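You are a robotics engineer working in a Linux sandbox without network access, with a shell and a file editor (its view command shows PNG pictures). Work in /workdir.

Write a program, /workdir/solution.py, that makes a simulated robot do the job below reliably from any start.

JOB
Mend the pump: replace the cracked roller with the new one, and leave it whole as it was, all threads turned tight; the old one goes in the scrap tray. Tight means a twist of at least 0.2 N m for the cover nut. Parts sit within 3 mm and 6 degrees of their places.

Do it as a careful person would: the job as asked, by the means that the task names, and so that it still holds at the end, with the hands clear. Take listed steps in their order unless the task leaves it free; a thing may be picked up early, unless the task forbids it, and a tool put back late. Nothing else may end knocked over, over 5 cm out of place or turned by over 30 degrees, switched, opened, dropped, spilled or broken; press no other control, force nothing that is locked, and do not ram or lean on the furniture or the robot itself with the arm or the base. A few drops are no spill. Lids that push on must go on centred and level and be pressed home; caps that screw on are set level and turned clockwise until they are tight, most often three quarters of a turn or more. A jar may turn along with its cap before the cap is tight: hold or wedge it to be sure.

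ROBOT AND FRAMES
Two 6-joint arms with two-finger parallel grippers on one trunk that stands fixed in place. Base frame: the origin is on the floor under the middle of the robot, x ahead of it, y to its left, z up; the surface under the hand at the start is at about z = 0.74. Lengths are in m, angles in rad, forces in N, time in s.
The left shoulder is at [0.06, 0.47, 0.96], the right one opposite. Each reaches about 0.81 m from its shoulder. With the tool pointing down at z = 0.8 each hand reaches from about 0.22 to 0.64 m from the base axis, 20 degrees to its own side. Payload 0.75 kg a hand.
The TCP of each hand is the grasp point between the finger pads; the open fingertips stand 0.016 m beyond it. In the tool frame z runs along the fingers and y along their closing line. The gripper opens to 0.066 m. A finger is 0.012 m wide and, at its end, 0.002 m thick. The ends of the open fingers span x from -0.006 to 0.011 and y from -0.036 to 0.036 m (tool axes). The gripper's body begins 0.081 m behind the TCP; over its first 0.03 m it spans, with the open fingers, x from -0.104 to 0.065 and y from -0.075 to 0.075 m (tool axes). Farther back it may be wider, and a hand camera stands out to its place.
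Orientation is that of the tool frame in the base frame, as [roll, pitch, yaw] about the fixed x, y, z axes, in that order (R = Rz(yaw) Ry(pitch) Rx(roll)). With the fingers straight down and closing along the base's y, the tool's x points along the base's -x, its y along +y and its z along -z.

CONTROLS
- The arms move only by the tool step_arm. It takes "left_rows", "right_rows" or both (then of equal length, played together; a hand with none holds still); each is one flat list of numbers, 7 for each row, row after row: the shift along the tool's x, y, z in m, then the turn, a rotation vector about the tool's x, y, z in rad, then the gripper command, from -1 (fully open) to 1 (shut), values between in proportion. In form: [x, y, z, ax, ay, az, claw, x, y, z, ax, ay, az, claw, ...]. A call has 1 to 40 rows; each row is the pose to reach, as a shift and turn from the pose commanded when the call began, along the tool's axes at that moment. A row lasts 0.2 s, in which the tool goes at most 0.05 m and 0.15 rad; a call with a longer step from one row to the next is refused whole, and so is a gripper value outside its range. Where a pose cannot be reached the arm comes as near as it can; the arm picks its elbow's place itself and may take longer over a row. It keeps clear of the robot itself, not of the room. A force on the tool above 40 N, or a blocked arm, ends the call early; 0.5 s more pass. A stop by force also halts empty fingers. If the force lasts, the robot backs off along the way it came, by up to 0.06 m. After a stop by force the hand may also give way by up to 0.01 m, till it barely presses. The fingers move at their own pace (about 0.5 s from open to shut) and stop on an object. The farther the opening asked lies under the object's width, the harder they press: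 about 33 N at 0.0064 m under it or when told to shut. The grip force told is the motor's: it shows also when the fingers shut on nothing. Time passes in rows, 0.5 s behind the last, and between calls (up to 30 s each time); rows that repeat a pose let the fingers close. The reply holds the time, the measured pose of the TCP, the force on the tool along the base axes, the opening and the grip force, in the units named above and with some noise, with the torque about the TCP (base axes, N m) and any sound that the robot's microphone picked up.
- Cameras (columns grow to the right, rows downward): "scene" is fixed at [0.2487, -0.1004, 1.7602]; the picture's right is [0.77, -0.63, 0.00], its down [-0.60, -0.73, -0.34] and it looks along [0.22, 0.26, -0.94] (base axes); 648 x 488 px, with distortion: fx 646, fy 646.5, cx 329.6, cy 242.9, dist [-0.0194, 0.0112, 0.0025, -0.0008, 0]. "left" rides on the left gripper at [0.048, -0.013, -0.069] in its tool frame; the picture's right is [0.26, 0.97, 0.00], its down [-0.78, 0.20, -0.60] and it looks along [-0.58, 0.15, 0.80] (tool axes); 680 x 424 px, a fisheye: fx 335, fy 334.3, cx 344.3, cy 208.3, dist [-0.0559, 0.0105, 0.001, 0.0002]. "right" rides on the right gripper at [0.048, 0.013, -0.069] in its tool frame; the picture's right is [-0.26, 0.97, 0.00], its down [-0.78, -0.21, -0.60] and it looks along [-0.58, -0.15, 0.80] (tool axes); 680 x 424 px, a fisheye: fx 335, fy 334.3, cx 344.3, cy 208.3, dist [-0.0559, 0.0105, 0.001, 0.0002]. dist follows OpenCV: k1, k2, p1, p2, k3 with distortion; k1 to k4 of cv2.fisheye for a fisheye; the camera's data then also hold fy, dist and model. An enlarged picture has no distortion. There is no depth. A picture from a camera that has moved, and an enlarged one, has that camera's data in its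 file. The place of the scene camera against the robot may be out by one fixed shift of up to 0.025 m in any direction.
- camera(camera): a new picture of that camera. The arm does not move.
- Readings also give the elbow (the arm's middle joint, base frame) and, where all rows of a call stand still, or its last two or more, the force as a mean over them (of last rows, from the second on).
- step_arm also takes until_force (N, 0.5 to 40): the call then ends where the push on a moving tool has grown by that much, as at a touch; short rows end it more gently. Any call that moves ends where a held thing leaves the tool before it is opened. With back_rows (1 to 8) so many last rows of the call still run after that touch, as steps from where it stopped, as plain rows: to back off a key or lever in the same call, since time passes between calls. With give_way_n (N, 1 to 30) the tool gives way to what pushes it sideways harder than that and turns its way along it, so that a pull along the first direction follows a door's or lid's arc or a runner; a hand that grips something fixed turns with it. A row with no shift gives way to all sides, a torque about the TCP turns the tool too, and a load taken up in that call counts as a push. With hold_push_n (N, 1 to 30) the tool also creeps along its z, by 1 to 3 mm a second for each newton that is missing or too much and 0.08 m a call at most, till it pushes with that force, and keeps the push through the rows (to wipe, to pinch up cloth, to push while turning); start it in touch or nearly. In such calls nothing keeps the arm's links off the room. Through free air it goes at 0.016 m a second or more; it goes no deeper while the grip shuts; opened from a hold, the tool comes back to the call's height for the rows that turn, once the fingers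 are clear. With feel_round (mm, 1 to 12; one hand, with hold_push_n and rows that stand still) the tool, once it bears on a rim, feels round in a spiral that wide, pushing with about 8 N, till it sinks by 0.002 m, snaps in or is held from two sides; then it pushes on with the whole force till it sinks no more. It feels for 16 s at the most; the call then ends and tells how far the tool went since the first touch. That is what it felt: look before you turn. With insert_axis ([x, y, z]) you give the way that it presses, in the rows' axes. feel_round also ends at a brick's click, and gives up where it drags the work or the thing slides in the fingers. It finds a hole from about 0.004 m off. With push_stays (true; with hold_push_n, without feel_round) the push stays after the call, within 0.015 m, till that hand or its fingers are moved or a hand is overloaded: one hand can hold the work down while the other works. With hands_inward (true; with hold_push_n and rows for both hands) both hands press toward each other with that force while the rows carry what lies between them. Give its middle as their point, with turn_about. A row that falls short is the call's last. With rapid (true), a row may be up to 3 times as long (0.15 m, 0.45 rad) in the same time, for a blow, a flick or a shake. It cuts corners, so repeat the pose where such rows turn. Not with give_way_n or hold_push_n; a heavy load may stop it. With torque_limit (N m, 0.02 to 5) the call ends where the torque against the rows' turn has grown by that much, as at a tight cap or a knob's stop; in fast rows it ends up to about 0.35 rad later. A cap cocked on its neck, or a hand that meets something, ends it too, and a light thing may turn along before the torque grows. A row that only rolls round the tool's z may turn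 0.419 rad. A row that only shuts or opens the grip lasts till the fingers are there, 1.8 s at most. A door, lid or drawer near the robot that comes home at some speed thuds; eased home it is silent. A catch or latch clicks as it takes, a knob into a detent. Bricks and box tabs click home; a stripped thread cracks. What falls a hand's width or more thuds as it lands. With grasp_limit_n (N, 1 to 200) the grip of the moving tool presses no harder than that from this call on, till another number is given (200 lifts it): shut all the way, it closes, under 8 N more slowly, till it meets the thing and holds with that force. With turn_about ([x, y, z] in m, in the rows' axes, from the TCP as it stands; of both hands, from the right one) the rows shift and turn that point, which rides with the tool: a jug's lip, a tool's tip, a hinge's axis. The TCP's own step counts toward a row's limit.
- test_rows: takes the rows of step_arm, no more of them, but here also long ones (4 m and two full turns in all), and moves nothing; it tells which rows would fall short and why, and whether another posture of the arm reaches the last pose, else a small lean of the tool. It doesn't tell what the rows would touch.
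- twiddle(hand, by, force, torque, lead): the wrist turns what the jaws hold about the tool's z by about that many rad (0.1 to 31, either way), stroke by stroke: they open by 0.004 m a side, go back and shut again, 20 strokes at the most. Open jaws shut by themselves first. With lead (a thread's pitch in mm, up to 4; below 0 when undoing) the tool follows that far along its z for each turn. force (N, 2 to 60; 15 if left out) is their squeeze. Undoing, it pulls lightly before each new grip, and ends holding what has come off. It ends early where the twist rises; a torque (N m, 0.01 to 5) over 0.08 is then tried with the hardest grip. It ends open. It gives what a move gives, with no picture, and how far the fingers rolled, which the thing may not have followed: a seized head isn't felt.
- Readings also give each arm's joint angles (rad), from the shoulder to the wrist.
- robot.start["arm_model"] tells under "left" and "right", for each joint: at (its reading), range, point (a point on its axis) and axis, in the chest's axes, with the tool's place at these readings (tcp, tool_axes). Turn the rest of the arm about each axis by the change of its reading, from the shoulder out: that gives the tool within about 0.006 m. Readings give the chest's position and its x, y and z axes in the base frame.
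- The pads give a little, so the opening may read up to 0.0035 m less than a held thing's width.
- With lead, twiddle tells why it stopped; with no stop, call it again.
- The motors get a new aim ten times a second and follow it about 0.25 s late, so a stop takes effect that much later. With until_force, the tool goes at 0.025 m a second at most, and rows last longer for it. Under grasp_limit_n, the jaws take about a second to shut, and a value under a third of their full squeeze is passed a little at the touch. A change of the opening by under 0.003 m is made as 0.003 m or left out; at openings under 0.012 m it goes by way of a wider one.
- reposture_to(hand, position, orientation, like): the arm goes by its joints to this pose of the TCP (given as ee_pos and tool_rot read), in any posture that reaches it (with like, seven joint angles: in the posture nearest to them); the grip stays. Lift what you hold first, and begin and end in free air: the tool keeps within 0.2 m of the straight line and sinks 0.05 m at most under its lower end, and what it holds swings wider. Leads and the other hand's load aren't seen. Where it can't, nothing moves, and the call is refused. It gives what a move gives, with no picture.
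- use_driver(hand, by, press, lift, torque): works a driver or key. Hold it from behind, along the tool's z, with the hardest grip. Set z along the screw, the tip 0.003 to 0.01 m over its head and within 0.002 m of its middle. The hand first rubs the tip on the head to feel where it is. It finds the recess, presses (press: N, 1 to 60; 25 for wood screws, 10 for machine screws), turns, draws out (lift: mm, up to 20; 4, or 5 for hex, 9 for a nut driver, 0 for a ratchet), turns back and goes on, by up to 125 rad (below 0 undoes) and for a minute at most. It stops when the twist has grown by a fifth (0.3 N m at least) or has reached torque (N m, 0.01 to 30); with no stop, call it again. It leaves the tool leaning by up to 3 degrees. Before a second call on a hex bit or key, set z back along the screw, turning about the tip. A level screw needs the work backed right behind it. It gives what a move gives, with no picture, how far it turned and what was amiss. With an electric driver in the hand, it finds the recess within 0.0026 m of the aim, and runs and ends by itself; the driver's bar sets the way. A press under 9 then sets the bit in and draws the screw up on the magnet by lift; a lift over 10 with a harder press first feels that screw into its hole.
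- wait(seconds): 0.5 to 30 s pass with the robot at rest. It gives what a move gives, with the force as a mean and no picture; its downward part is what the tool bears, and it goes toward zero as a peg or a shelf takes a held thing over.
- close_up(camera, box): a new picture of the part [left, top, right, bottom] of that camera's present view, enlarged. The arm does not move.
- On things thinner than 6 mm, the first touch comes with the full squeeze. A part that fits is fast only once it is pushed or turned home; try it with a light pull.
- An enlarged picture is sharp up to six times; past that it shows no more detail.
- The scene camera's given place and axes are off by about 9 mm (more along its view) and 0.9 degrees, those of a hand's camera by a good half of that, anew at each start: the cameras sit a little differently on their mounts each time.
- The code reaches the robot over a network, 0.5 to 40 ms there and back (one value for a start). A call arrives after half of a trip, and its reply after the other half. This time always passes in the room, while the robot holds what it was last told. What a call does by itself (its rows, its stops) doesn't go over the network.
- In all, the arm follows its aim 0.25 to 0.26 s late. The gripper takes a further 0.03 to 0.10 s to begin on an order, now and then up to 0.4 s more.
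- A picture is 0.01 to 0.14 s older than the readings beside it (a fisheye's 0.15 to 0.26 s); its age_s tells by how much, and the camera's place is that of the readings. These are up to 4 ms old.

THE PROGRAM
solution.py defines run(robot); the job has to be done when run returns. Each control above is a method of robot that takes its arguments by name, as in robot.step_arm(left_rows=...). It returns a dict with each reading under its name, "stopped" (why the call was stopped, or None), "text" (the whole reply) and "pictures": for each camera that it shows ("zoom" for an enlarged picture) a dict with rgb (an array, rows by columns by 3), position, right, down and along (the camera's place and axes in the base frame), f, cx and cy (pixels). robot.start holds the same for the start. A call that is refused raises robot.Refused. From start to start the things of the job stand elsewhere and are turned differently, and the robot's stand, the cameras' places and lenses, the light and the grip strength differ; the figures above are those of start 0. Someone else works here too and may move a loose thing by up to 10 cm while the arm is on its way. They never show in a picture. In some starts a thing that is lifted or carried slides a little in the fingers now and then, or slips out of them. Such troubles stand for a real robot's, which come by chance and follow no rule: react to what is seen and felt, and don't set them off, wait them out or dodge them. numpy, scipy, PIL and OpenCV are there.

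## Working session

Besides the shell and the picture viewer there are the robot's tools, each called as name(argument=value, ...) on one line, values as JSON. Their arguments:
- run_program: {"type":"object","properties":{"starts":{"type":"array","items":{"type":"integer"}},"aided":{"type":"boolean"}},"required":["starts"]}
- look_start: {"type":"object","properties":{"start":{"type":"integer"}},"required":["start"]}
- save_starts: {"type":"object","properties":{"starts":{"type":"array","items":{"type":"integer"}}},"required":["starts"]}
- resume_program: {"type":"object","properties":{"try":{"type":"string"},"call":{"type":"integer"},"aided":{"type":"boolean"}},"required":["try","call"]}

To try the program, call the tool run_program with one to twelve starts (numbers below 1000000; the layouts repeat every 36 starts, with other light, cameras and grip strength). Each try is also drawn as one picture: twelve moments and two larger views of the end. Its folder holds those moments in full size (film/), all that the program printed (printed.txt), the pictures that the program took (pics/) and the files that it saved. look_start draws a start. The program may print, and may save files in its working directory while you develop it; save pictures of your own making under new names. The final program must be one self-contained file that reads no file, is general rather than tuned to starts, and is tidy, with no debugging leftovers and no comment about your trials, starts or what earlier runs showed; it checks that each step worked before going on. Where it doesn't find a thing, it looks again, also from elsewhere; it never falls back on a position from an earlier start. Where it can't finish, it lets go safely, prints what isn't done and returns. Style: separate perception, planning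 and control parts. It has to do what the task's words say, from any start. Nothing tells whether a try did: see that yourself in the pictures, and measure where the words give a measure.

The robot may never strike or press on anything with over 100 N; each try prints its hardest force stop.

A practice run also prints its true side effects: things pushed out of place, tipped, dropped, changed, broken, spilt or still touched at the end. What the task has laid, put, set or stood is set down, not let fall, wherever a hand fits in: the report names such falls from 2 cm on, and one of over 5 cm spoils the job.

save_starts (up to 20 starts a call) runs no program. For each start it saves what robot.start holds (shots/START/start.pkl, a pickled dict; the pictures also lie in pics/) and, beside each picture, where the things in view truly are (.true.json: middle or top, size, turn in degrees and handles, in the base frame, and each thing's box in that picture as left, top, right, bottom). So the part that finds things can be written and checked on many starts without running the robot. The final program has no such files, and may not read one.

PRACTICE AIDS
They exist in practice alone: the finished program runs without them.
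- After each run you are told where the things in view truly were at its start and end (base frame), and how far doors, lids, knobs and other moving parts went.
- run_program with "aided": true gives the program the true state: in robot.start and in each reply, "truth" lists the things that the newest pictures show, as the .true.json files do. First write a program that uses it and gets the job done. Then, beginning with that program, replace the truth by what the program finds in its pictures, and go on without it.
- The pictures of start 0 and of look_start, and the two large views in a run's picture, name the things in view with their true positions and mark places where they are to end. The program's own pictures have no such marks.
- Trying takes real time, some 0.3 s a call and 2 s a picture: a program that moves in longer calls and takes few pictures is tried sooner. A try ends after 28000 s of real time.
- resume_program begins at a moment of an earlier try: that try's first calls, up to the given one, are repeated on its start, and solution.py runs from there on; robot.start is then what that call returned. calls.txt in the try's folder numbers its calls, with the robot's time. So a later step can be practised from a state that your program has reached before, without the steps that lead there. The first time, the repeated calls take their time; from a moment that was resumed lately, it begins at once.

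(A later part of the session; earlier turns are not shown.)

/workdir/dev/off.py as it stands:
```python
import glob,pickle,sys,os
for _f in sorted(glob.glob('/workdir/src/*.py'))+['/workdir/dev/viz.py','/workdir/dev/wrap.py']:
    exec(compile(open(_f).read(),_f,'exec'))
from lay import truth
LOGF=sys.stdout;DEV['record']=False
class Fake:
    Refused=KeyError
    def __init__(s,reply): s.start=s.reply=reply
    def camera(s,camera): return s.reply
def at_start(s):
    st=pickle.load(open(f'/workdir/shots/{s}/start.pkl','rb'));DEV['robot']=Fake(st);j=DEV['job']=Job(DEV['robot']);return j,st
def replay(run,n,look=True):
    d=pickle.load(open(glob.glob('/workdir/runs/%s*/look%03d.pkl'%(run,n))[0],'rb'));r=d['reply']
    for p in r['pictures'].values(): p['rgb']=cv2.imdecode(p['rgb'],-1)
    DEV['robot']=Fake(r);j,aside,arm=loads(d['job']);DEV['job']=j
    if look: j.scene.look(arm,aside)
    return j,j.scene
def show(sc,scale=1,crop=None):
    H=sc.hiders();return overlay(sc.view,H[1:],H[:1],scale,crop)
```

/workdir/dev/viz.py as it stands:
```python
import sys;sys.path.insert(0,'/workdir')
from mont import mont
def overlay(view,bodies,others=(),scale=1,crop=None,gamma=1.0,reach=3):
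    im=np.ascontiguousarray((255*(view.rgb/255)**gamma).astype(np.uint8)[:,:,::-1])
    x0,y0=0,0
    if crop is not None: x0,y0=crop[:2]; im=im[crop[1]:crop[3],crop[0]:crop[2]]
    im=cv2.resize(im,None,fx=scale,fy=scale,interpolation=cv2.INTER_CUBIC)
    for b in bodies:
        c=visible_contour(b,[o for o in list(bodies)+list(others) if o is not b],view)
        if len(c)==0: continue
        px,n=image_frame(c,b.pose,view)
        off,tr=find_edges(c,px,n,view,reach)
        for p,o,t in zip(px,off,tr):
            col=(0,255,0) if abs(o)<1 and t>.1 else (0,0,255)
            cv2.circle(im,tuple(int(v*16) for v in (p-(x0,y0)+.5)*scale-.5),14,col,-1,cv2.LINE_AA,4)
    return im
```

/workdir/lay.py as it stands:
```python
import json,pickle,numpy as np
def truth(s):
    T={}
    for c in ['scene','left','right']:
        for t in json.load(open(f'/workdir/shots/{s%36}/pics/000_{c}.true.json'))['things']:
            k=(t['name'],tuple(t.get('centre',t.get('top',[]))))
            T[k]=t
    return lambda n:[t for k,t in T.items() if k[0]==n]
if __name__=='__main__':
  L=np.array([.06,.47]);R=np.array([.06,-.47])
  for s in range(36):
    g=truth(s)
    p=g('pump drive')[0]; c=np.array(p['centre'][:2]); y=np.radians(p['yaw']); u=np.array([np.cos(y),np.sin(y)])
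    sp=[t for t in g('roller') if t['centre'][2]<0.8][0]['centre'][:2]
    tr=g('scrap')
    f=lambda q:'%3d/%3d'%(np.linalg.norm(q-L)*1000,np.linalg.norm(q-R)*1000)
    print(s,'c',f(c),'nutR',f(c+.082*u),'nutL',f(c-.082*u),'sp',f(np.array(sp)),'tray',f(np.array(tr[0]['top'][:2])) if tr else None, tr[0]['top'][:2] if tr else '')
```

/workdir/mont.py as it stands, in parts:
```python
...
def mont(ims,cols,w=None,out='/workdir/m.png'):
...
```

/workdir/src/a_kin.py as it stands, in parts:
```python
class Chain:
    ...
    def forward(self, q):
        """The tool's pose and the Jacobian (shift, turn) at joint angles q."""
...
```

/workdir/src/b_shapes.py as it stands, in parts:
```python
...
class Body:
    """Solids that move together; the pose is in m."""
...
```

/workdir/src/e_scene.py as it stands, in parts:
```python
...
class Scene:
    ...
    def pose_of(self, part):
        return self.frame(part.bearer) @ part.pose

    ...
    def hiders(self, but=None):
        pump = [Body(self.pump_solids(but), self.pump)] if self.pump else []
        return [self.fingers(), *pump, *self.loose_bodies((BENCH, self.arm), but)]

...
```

```bash
cd /workdir; for x in 37:263 38:293 41:318 41:326 62:362 62:371 70:311 44:340; do s=${x%:*}; l=${x#*:}; echo "-- $x"; sed -n "$((l-5)),${l}p" runs/025_start$s/log.txt | grep -v "look\|fit" | cut -c1-130; done; cd dev; python3 - <<'E'
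import pickle,numpy as np
for run,ts in (('025_start38',(919.6,)),('025_start54',(1062.1,)),('025_start62',(943.2,)),('025_start37',(956.4,))):
    S=pickle.load(open('/workdir/runs/%s/sends.pkl'%run,'rb'))
    for t in ts:
        R=[s for s in S if t<s[1]<t+60 and 22<s[8]*1000<26]
        print(run,' '.join('%.0f:%.2f'%(np.degrees(s[3][5]-R[0][3][5]),s[5][2]) for s in R))
E
```

```text
-- 37:263
 = see_in_hand shaft cap -> True TRUE [ -0.   1. 156.] y-4 t0 | est [ -0.4   0.4 156.2] y-4 t0.4
  v off [ 1.5 -1.6  2.6] z 160.0 F [0.3 0.9 2.4] w 22.9
  v off [ 0.9 -1.   6.8] z 158.2 F [-4.2  2.8 13.3] w 22.9
 = lower shaft cap . 0.1330 0.0120 -> False TRUE [  1.   2. 141.] y-4 t1 | est [  1.    1.  140.8] y-4 t0.4
-- 38:293
 = see_in_hand cover -> True TRUE [  1.  -2. 127.] y0 t0 | est [  1.9  -1.3 127.1] y0 t0.6
  v off [ 1.9 -1.3  4.4] z 197.8 F [-0.9 -0.8  0.4] w 13.3
  v off [ 2.3 -1.   9.6] z 197.0 F [-1.3  1.5 13.7] w 13.3
 = lower cover . 0.0950 0.0060 -> False TRUE [  1.   2. 113.] y0 t0 | est [  1.3   3.8 112.6] y0 t1.1
-- 41:318
 = see_in_hand right cover nut -> True TRUE [ 84.  -0. 193.] y-92 t1 | est [ 83.6   0.6 193.3] y-27 t0.4
 = see_in_hand right cover nut -> True TRUE [ 82.  -2. 125.] y-92 t1 | est [ 82.4  -1.4 124.7] y-27 t0.4
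  v off [ 1.6 -1.5  5.5] z 136.6 F [ 1.4 -1.1  0.8] w 24.6
 = lower right cover nut . 0.1060 0.0060 -> False TRUE [ 84.   1. 115.] y-92 t1 | est [ 84.    1.6 114.5] y-27 t0.8
-- 41:326
 = see_in_hand right cover nut -> True TRUE [ 83.  -0. 126.] y-92 t0 | est [ 83.    0.4 125.4] y-27 t0.3
  v off [ 1.1 -1.4  2.6] z 133.7 F [ 0.6 -0.2  3.3] w 24.6
  v off [ 1.  -1.4  7.3] z 132.9 F [-2.7  4.1 14.8] w 24.6
 = lower right cover nut . 0.1060 0.0060 -> False TRUE [ 84.  -0. 111.] y-92 t1 | est [ 83.7   0.9 110.8] y-26 t0.5
-- 62:362
 = see_in_hand left cover nut -> True TRUE [-80.   4. 125.] y-58 t1 | est [-79.9   3.4 125.4] y-9 t0.6
 ~ settle 7s [-1.1  0.8 -0.8] [ 0.3  0.2 -0. ]
  v off [1.5 0.1 2.4] z 134.0 F [-2.9  2.2  6.6] w 24.0
  v off [ 1.  -0.2  7.1] z 133.2 F [-5.3  3.9 18.7] w 24.0
 = lower left cover nut . 0.1060 0.0060 -> False TRUE [-82.   2. 111.] y-58 t1 | est [-81.9   1.1 110.6] y-8 t0.3
-- 62:371
 = see_in_hand left cover nut -> True TRUE [-82.   3. 126.] y-58 t1 | est [-82.4   2.9 125.8] y-9 t0.5
  v off [ 2.  -1.7  4.1] z 135.5 F [-0.2 -0.2  8.6] w 24.0
  v off [ 2.6 -2.   9.4] z 135.3 F [-3.6  2.9 18.9] w 24.0
 = lower left cover nut . 0.1060 0.0060 -> False TRUE [-79.   3. 113.] y-58 t1 | est [-80.    3.1 112.9] y-8 t1.0
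-- 70:311
 = see_in_hand right cover nut -> True TRUE [ 81.   2. 194.] y111 t1 | est [ 81.3   1.1 194.6] y-74 t0.3
 = see_in_hand right cover nut -> True TRUE [ 82.   1. 126.] y111 t0 | est [ 82.5   0.9 126.2] y-74 t0.2
  v off [ 1.  -0.8  5.3] z 136.9 F [-0.2  0.1  1.7] w 23.9
 = lower right cover nut . 0.1060 0.0060 -> False TRUE [ 83.   0. 114.] y109 t0 | est [ 83.2   0.9 114.3] y-74 t0.5
-- 44:340
 = see_in_hand new roller -> True TRUE [  2. -26. 135.] y-58 t1 | est [  1.2 -25.9 134.7] y114 t0.4
 ~ settle 7s [-1.3  0.9 -1. ] [ 0.2  0.2 -0. ]
  v off [ 1.2 -0.3  2.5] z 152.8 F [0.9 0.  0.8] w 20.5
  v off [ 0.4 -0.9  6.9] z 151.2 F [-2.6  2.5 11.5] w 20.5
 = lower new roller . 0.0820 0.0060 -> False TRUE [  2. -26. 117.] y-58 t1 | est [  1.2 -25.  116.9] y114 t0.1
025_start38 0:-0.02 0:0.06 0:0.03 0:0.07 0:0.03 -0:0.20 -1:0.22 -3:0.22 -4:0.27 -6:0.29 -7:0.27 -8:0.29 -10:0.35 -11:0.32 -13:0.33 -14:0.32 -16:0.27 -17:0.28 29:0.03 30:0.02 29:0.01 -49:0.00 -49:0.05 -48:0.04 -49:0.00 -48:-0.03 -49:0.02 -49:0.01
025_start54 0:-0.02 -0:0.01 -0:0.00 -0:-0.02 -0:0.01 -0:0.12 -1:0.17 -3:0.22 -4:0.22 -6:0.22 -7:0.27 -9:0.28 -10:0.26 -12:0.25 -13:0.30 -15:0.30 -16:0.31 -18:0.22 -19:0.22 8:0.03 8:0.01 8:0.01 -42:0.01
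025_start62 0:-0.03 -0:-0.06 0:0.00 -0:0.03 -0:0.00 -0:0.20 -1:0.23 -3:0.21 -4:0.19 -5:0.24 -7:0.29 -8:0.24 -10:0.28 -11:0.30 -13:0.24 -14:0.31 -16:0.27 -18:0.24 -22:0.04 -21:0.07 -20:-0.01 -48:0.02 -48:-0.02 -49:0.00 -48:0.01 -48:0.02 -48:0.03 -48:-0.01 -48:0.03 -48:0.01
025_start37 0:-0.01 0:0.02 0:-0.01 0:0.02 0:0.00 -0:0.17 -1:0.21 -3:0.22 -4:0.21 -6:0.21 -7:0.25 -8:0.24 -10:0.26 -11:0.26 -13:0.22 -15:0.23 -16:0.23 -18:0.15 -19:0.28 -20:0.25 -22:0.30 -23:0.28 -24:0.27 -26:0.35 -27:0.39 98:0.00
```

```bash
cd /workdir/dev; cat > t22.py <<'E'
import pickle,numpy as np,sys
S=pickle.load(open('/workdir/runs/%s/sends.pkl'%sys.argv[1],'rb'))
f=lambda v:' '.join('%5.1f'%x for x in v)
for a,b in zip(sys.argv[2::2],sys.argv[3::2]):
  for p,s in zip(S,S[1:]):
    if float(a)<s[1]<float(b): print('%.1f dq %s | lead %s | way %s | Fz %.0f'%(s[1],f((s[3]-p[3])[[0,1,2,4]]*1000),f((s[2]-s[3])[[0,1,2,4]]*1000),''.join('-0+'[int(w)+1] for w in s[7][[0,1,2,4]]),s[4][2]))
  print()
E
grep -h "put_in_pump cover" ../runs/025_start38/log.txt;  grep -h "put_in_pump right" ../runs/025_start41/log.txt; grep -h "put_in_pump left" ../runs/025_start62/log.txt
```

```text
> put_in_pump cover t=692
> put_in_pump right cover nut t=797
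> put_in_pump left cover nut t=989
```

```bash
cd /workdir/dev; python3 t22.py 025_start38 699 722 ; python3 t22.py 025_start41 804 826
```

```text
699.1 dq   0.1  -5.2  33.9 -35.5 | lead  -2.3 -27.6  11.5  -4.0 | way --+- | Fz 0
701.2 dq   6.4  14.3 145.9 -153.6 | lead   0.6   2.7   7.4  -2.7 | way +++- | Fz 0
702.5 dq   0.7  17.7  10.8 -16.9 | lead  -0.1  -0.0  11.0  -9.6 | way +++- | Fz 0
703.5 dq  -0.0   0.9   2.7  -7.1 | lead  -4.8  -1.5   8.4  -4.4 | way -++- | Fz 0
704.4 dq  -0.3  -0.5   3.8  -1.5 | lead  -4.1 -24.9   5.1  -2.3 | way --+- | Fz -1
705.3 dq  -0.5  -3.2  -0.4   5.1 | lead  -3.1 -24.7  -2.8  -5.2 | way ---+ | Fz -3
706.2 dq   0.7  -0.3  -0.5  -3.6 | lead  -3.2 -23.7  -5.4  -4.5 | way ---- | Fz -3
707.7 dq  -0.9   1.6   4.9 -20.5 | lead  -2.8   1.6   9.3  -4.5 | way -++- | Fz 0
709.5 dq  -1.8  -2.9   7.3 -10.5 | lead  -0.9   9.6  14.5 -11.6 | way -++- | Fz 14
710.6 dq   0.5  -1.7  -9.0  14.1 | lead  -3.7 -25.9  -7.3  -2.3 | way ---+ | Fz -2
711.9 dq   1.0  -3.8 -23.1  37.6 | lead   1.1 -24.6  -7.6   1.3 | way +--+ | Fz -4
713.2 dq   7.2   0.1  13.8 -20.1 | lead  -0.5   1.7   5.2  -2.9 | way +++- | Fz 1
714.1 dq  -1.8   1.6  11.3  -8.4 | lead  -5.6   5.1  -1.8   4.3 | way -++- | Fz 1
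715.6 dq  -1.2  10.6   6.3 -11.6 | lead  -4.2   3.7   2.3   0.6 | way -++- | Fz -1
717.2 dq   0.3   5.6  13.6 -19.1 | lead  -0.5   3.3   1.2   2.1 | way +++- | Fz 1
718.7 dq  -0.1   6.5   8.4 -14.9 | lead  -0.4   2.3   4.9  -0.5 | way +++- | Fz 0
719.8 dq  -0.6   2.8   3.5  -7.9 | lead   0.2   3.8  10.1  -5.6 | way +++- | Fz 6
721.3 dq  -0.4  -0.4  -1.1   7.9 | lead  -3.2  -5.0  -3.9  -3.0 | way 0000 | Fz -0

804.9 dq   1.5  29.7 178.9 -210.4 | lead   2.7  -8.5  29.1 -23.4 | way +++- | Fz 1
806.3 dq  -0.5  -1.5  37.4 -48.5 | lead  -3.3  -2.9  14.2  -8.4 | way -++- | Fz 2
807.4 dq  -2.4   5.5  -6.8   8.0 | lead  -2.6  -7.9   9.9 -11.8 | way -+-+ | Fz 0
808.4 dq   0.4  -1.5   1.7  -2.9 | lead  -2.6 -29.2   4.9  -7.3 | way ---+ | Fz -0
809.3 dq   0.1   0.4  -2.1   1.7 | lead  -2.5 -30.9   3.7  -6.7 | way ---+ | Fz -2
810.2 dq  -0.0   0.1  -1.6   1.5 | lead  -2.3 -32.1   2.8  -6.2 | way ---+ | Fz -2
811.4 dq  -0.9   0.4   0.5 -13.3 | lead  -1.5  -3.0  13.5  -6.0 | way -++- | Fz 1
812.5 dq   0.5  -5.8  -6.7  12.4 | lead  -2.8 -31.5   1.3  -5.4 | way ---+ | Fz -2
813.8 dq  -0.5  -1.7 -18.2  31.4 | lead  -1.9 -31.3   6.1  -7.8 | way ---+ | Fz -3
815.2 dq   1.1   0.0  19.2 -24.3 | lead   1.8  -2.4  11.3  -7.5 | way +++- | Fz 2
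816.1 dq  -0.4   2.9   1.3   0.6 | lead   2.5   0.5  10.8  -8.5 | way +++- | Fz -0
817.0 dq   0.3   5.8  -2.8   4.3 | lead   2.0  -1.7   6.4 -13.3 | way ++-- | Fz -0
818.0 dq   0.4  -0.4   0.7  -3.1 | lead   1.2  -1.1   4.5 -11.3 | way ++-- | Fz 1
819.5 dq  -1.5   7.1   2.0 -15.4 | lead   2.1  -1.1  19.6 -14.6 | way +++- | Fz 3
821.1 dq   0.4  -1.5   5.2  -6.4 | lead   1.7   6.5  22.6 -22.5 | way +++- | Fz 15
822.3 dq   0.4  -2.4  -7.6  11.7 | lead   0.8 -25.1   4.1  -8.4 | way +--+ | Fz -1
823.4 dq   0.7   0.1  -4.0   8.0 | lead  -0.3 -31.5   2.1  -5.8 | way +--+ | Fz -3
825.2 dq  -5.5 -16.8  -7.3  15.2 | lead   0.1 -27.1  -3.1  -2.0 | way ---+ | Fz -1
```

```bash
cd /workdir/dev; cat > t25.py <<'E'
from off import *
np.set_printoptions(precision=1)
j,st=at_start(0);ch=j.left.arm.chain
for d in sorted(glob.glob('/workdir/runs/025*')):
    S=[s for s in pickle.load(open(d+'/sends.pkl','rb')) if s[0]=='left']
    out=[]
    for k in (0,1,2,4):
        A=[];b=[]
        for p,s in zip(S,S[1:]):
            dq=s[3]-p[3]
            if 2e-3<abs(dq[k])<25e-3 and np.abs(dq[:5]).max()<.04 and np.sign(dq[k])==s[7][k] and abs(s[4][2])<4.5 and s[1]-p[1]<1.6:
                pose,J=ch.forward(s[3]);r=abs(J[2,1])-.5;w=np.sign(dq[k])
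                A.append([1,r,pose.p[2]-.87,w,w*r]);b.append((s[2]-s[3])[k]*1000)
        A=np.array(A);b=np.array(b);W=np.ones(len(b))
        for _ in range(10):
            x=np.linalg.solve(A.T@(A*W[:,None])+np.diag([0,.003,.003,0,.003]),A.T@(W*b));e=b-A@x;W=1/(1+(e/4)**2)
        out.append('n%3d F %4.1f+%3.0fr sag %5.1f sd %.1f'%(len(b),x[3],x[4],x[0],1.48*np.median(abs(e))))
    print(d[-2:],' | '.join(out))
E
python3 t25.py
```

```text
37 n 52 F  1.4+ -6r sag  -1.3 sd 1.7 | n 77 F 13.8+ 11r sag -13.6 sd 2.7 | n 94 F  4.0+-11r sag   3.3 sd 4.6 | n101 F -0.4+-26r sag  -2.2 sd 4.3
38 n 31 F  1.4+ -6r sag  -1.1 sd 1.3 | n 64 F 12.7+  3r sag -12.0 sd 3.2 | n 97 F  3.9+-24r sag   4.7 sd 4.4 | n117 F  0.3+ -1r sag  -3.4 sd 3.8
41 n 59 F  1.7+ -6r sag   1.2 sd 2.2 | n103 F 13.1+ 19r sag -12.5 sd 2.8 | n115 F  4.6+-15r sag   5.8 sd 4.4 | n129 F  1.4+  9r sag  -7.0 sd 4.2
42 n 14 F  1.1+-12r sag  -1.2 sd 1.1 | n 37 F 12.3+ -4r sag  -9.7 sd 1.9 | n 54 F  3.5+-23r sag   2.0 sd 3.2 | n 54 F  1.4+ -1r sag  -2.3 sd 3.0
44 n 83 F  2.1+ -4r sag  -0.5 sd 1.7 | n170 F 13.8+-18r sag  -9.6 sd 5.5 | n244 F  3.8+-43r sag   3.6 sd 8.3 | n246 F -0.2+-20r sag  -4.6 sd 4.7
47 n 16 F  2.5+ -9r sag   1.2 sd 1.5 | n 26 F 12.9+ 44r sag -11.4 sd 2.6 | n 32 F  3.8+ -2r sag   4.5 sd 3.5 | n 28 F -0.1+ 11r sag  -4.9 sd 2.4
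54 n 58 F  1.5+ -5r sag  -1.1 sd 1.8 | n 96 F 14.4+  0r sag -13.2 sd 3.6 | n145 F  5.1+-31r sag  11.4 sd 7.4 | n137 F  1.1+ -7r sag  -8.2 sd 4.8
60 n 52 F  1.6+ -9r sag  -0.0 sd 2.5 | n 85 F 12.6+  3r sag -10.4 sd 5.6 | n151 F  3.2+-13r sag   4.4 sd 5.3 | n150 F -0.8+-18r sag  -3.2 sd 5.3
62 n 57 F  2.2+ -0r sag   1.1 sd 2.1 | n 83 F 13.6+ 12r sag -12.1 sd 4.2 | n 88 F  5.4+ 16r sag   2.9 sd 4.1 | n107 F  0.9+ -5r sag  -6.6 sd 4.1
64 n 23 F  2.5+ -2r sag   0.6 sd 2.4 | n 21 F 10.5+-16r sag  -9.6 sd 2.4 | n 44 F  7.4+ 36r sag   7.6 sd 3.5 | n 33 F  0.4+ -0r sag  -4.5 sd 3.4
70 n 39 F  1.5+ 13r sag  -1.0 sd 2.2 | n 60 F 14.3+ 15r sag  -9.5 sd 3.3 | n110 F  3.9+ -3r sag   2.8 sd 4.3 | n104 F  0.8+ -6r sag  -2.7 sd 5.0
71 n  9 F  5.5+  0r sag   4.5 sd 11.1 | n 13 F 13.3+  3r sag  -7.0 sd 1.8 | n 13 F  3.9+-15r sag  -2.9 sd 4.5 | n 11 F -0.4+-10r sag   2.4 sd 2.4
```

```bash
cd /workdir; sed -n '214,219p' runs/025_start42/log.txt | cut -c1-100; sed -n '262,267p' runs/025_start60/log.txt | grep look | cut -c1-60; sed -n '205,210p' runs/025_start41/log.txt | cut -c1-100; grep -h "\. fit" runs/025*/log.txt | awk '{for(i=3;i<=NF;i++) if($i ~ /\//){split($i,a,"/");n=$(i-1); if(a[2]>20){k=int(a[1]*10);h[n" "k]++};break}} END{for(x in h)print x,h[x]}' | sort | awk '{if($1!=p){printf "\n%s: ",$1;p=$1} printf "%s:%s ",$2,$3}'
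```

```text
  . fit roller plate 0.87/194 d[-0.1 -0.1  0.5] [0.  0.  0.2]
 = see_on_bench roller plate -> True TRUE [-152.  104.   -0.] y-26 t0 | est [-153.2  103.7    0.3] y
 # look 43 False 2 1.00/19 d[ 0.3  0.6 -0.1] [ 0. -0. -0.]
  . fit roller plate 0.56/103 d[0.2 0.3 0.2] [-0.   0.1 -3.8]
  . fit roller plate 0.55/101 d[ 2.  -0.5  0.2] [-0.   0.1 -4.6]
 = see_on_bench roller plate -> False TRUE [-152.  104.   -0.] y-26 t0 | est [-153.2  103.7    0.3] 
 # look 51 False 2 0.00/0 d[0. 0. 0.] [0. 0. 0.]
 # look 52 False 2 0.00/0 d[0. 0. 0.] [0. 0. 0.]
 # look 41 True 1 0.94/224 d[ 0.2 -0.7 -0.1] [-0.   0.  -0.1]
  . fit new roller 0.69/47 d[0.6 0.3 1. ] [ 0.1  0.  -0. ]
 = see_in_hand new roller -> True TRUE [ -1. -25. 164.] y26 t1 | est [ -1.5 -24.8 163. ] y117 t0.9
 # look 42 True 1 0.93/213 d[-0.  -0.2  0.1] [ 0.  0. -0.]
  . fit new roller 0.56/29 d[-0.1 -0.1  0.3] [ 0.  -0.2 -0. ]
 = see_in_hand new roller -> False TRUE [  2. -24. 132.] y26 t0 | est [  2.4 -23.7 131.5] y118 t0.3

cap: 10:13 7:1 8:4 9:34 
cover: 10:48 3:1 4:1 9:5 
nut: 10:121 8:8 9:197 
plate: 5:11 6:7 7:24 8:24 9:13 
roller: 1:3 10:1 2:8 3:6 4:6 5:2 6:3 7:13 8:36 9:21 
tray: 1:1 10:2 5:2 6:2 7:5 8:3 9:9 
```

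```bash
cd /workdir; python3 - <<'E' | grep -v "^\[\|^#"
import sys;sys.path.insert(0,'dev')
from off import *
ims=[]
for r,n,p in (('025_start42',43,'plate'),('025_start60',52,'plate'),('025_start41',42,'spare')):
    j,sc=replay(r,n);part=getattr(sc,p)
    (sc.see_on_bench if p=='plate' else sc.see_in_hand)(part)
    ims.append(overlay(sc.view,[Body(part.kind.solids,sc.pose_of(part))],sc.hiders(part),2,(200,40,500,300)))
mont(ims,3,600)
E
```

```text
 . fit roller plate 0.56/103 d[0.2 0.3 0.2] [-0.   0.1 -3.8]
 . fit roller plate 0.55/101 d[ 2.  -0.5  0.2] [-0.   0.1 -4.6]
= see_on_bench roller plate -> False TRUE [-152.  104.   -0.] y-26 t0 | est [-153.2  103.7    0.3] y-25 t0.1
 . fit roller plate 0.60/99 d[-0.1 -0.  -0.2] [ 0.1  0.1 13.8]
= see_on_bench roller plate -> False TRUE [-246.  114.   -0.] y-6 t0 | est [-244.5  115.4   -0.1] y111 t0.1
 . fit new roller 0.56/29 d[-0.1 -0.1  0.3] [ 0.  -0.2 -0. ]
= see_in_hand new roller -> False TRUE [  2. -24. 132.] y26 t0 | est [  2.4 -23.7 131.5] y118 t0.3
```

View /workdir/m.png

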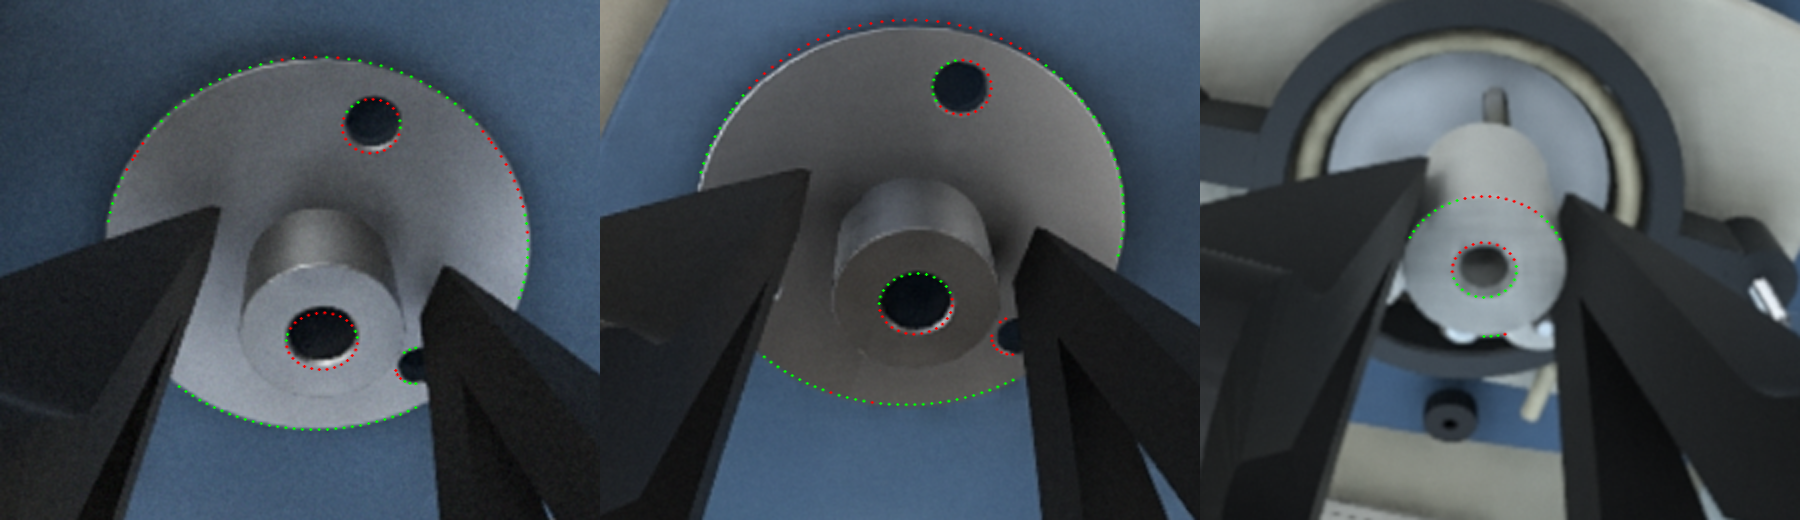

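```bash
cd /workdir; wc -l src/*.py dev/wrap.py
```

```text
  107 src/a_geometry.py
   57 src/a_kin.py
  292 src/b_shapes.py
  193 src/c_fit.py
   80 src/c_search.py
   76 src/d_calib.py
  236 src/e_scene.py
  214 src/f_plan.py
  129 src/g_arm.py
  296 src/h_hand.py
  179 src/i_job.py
  131 dev/wrap.py
 1990 total
```

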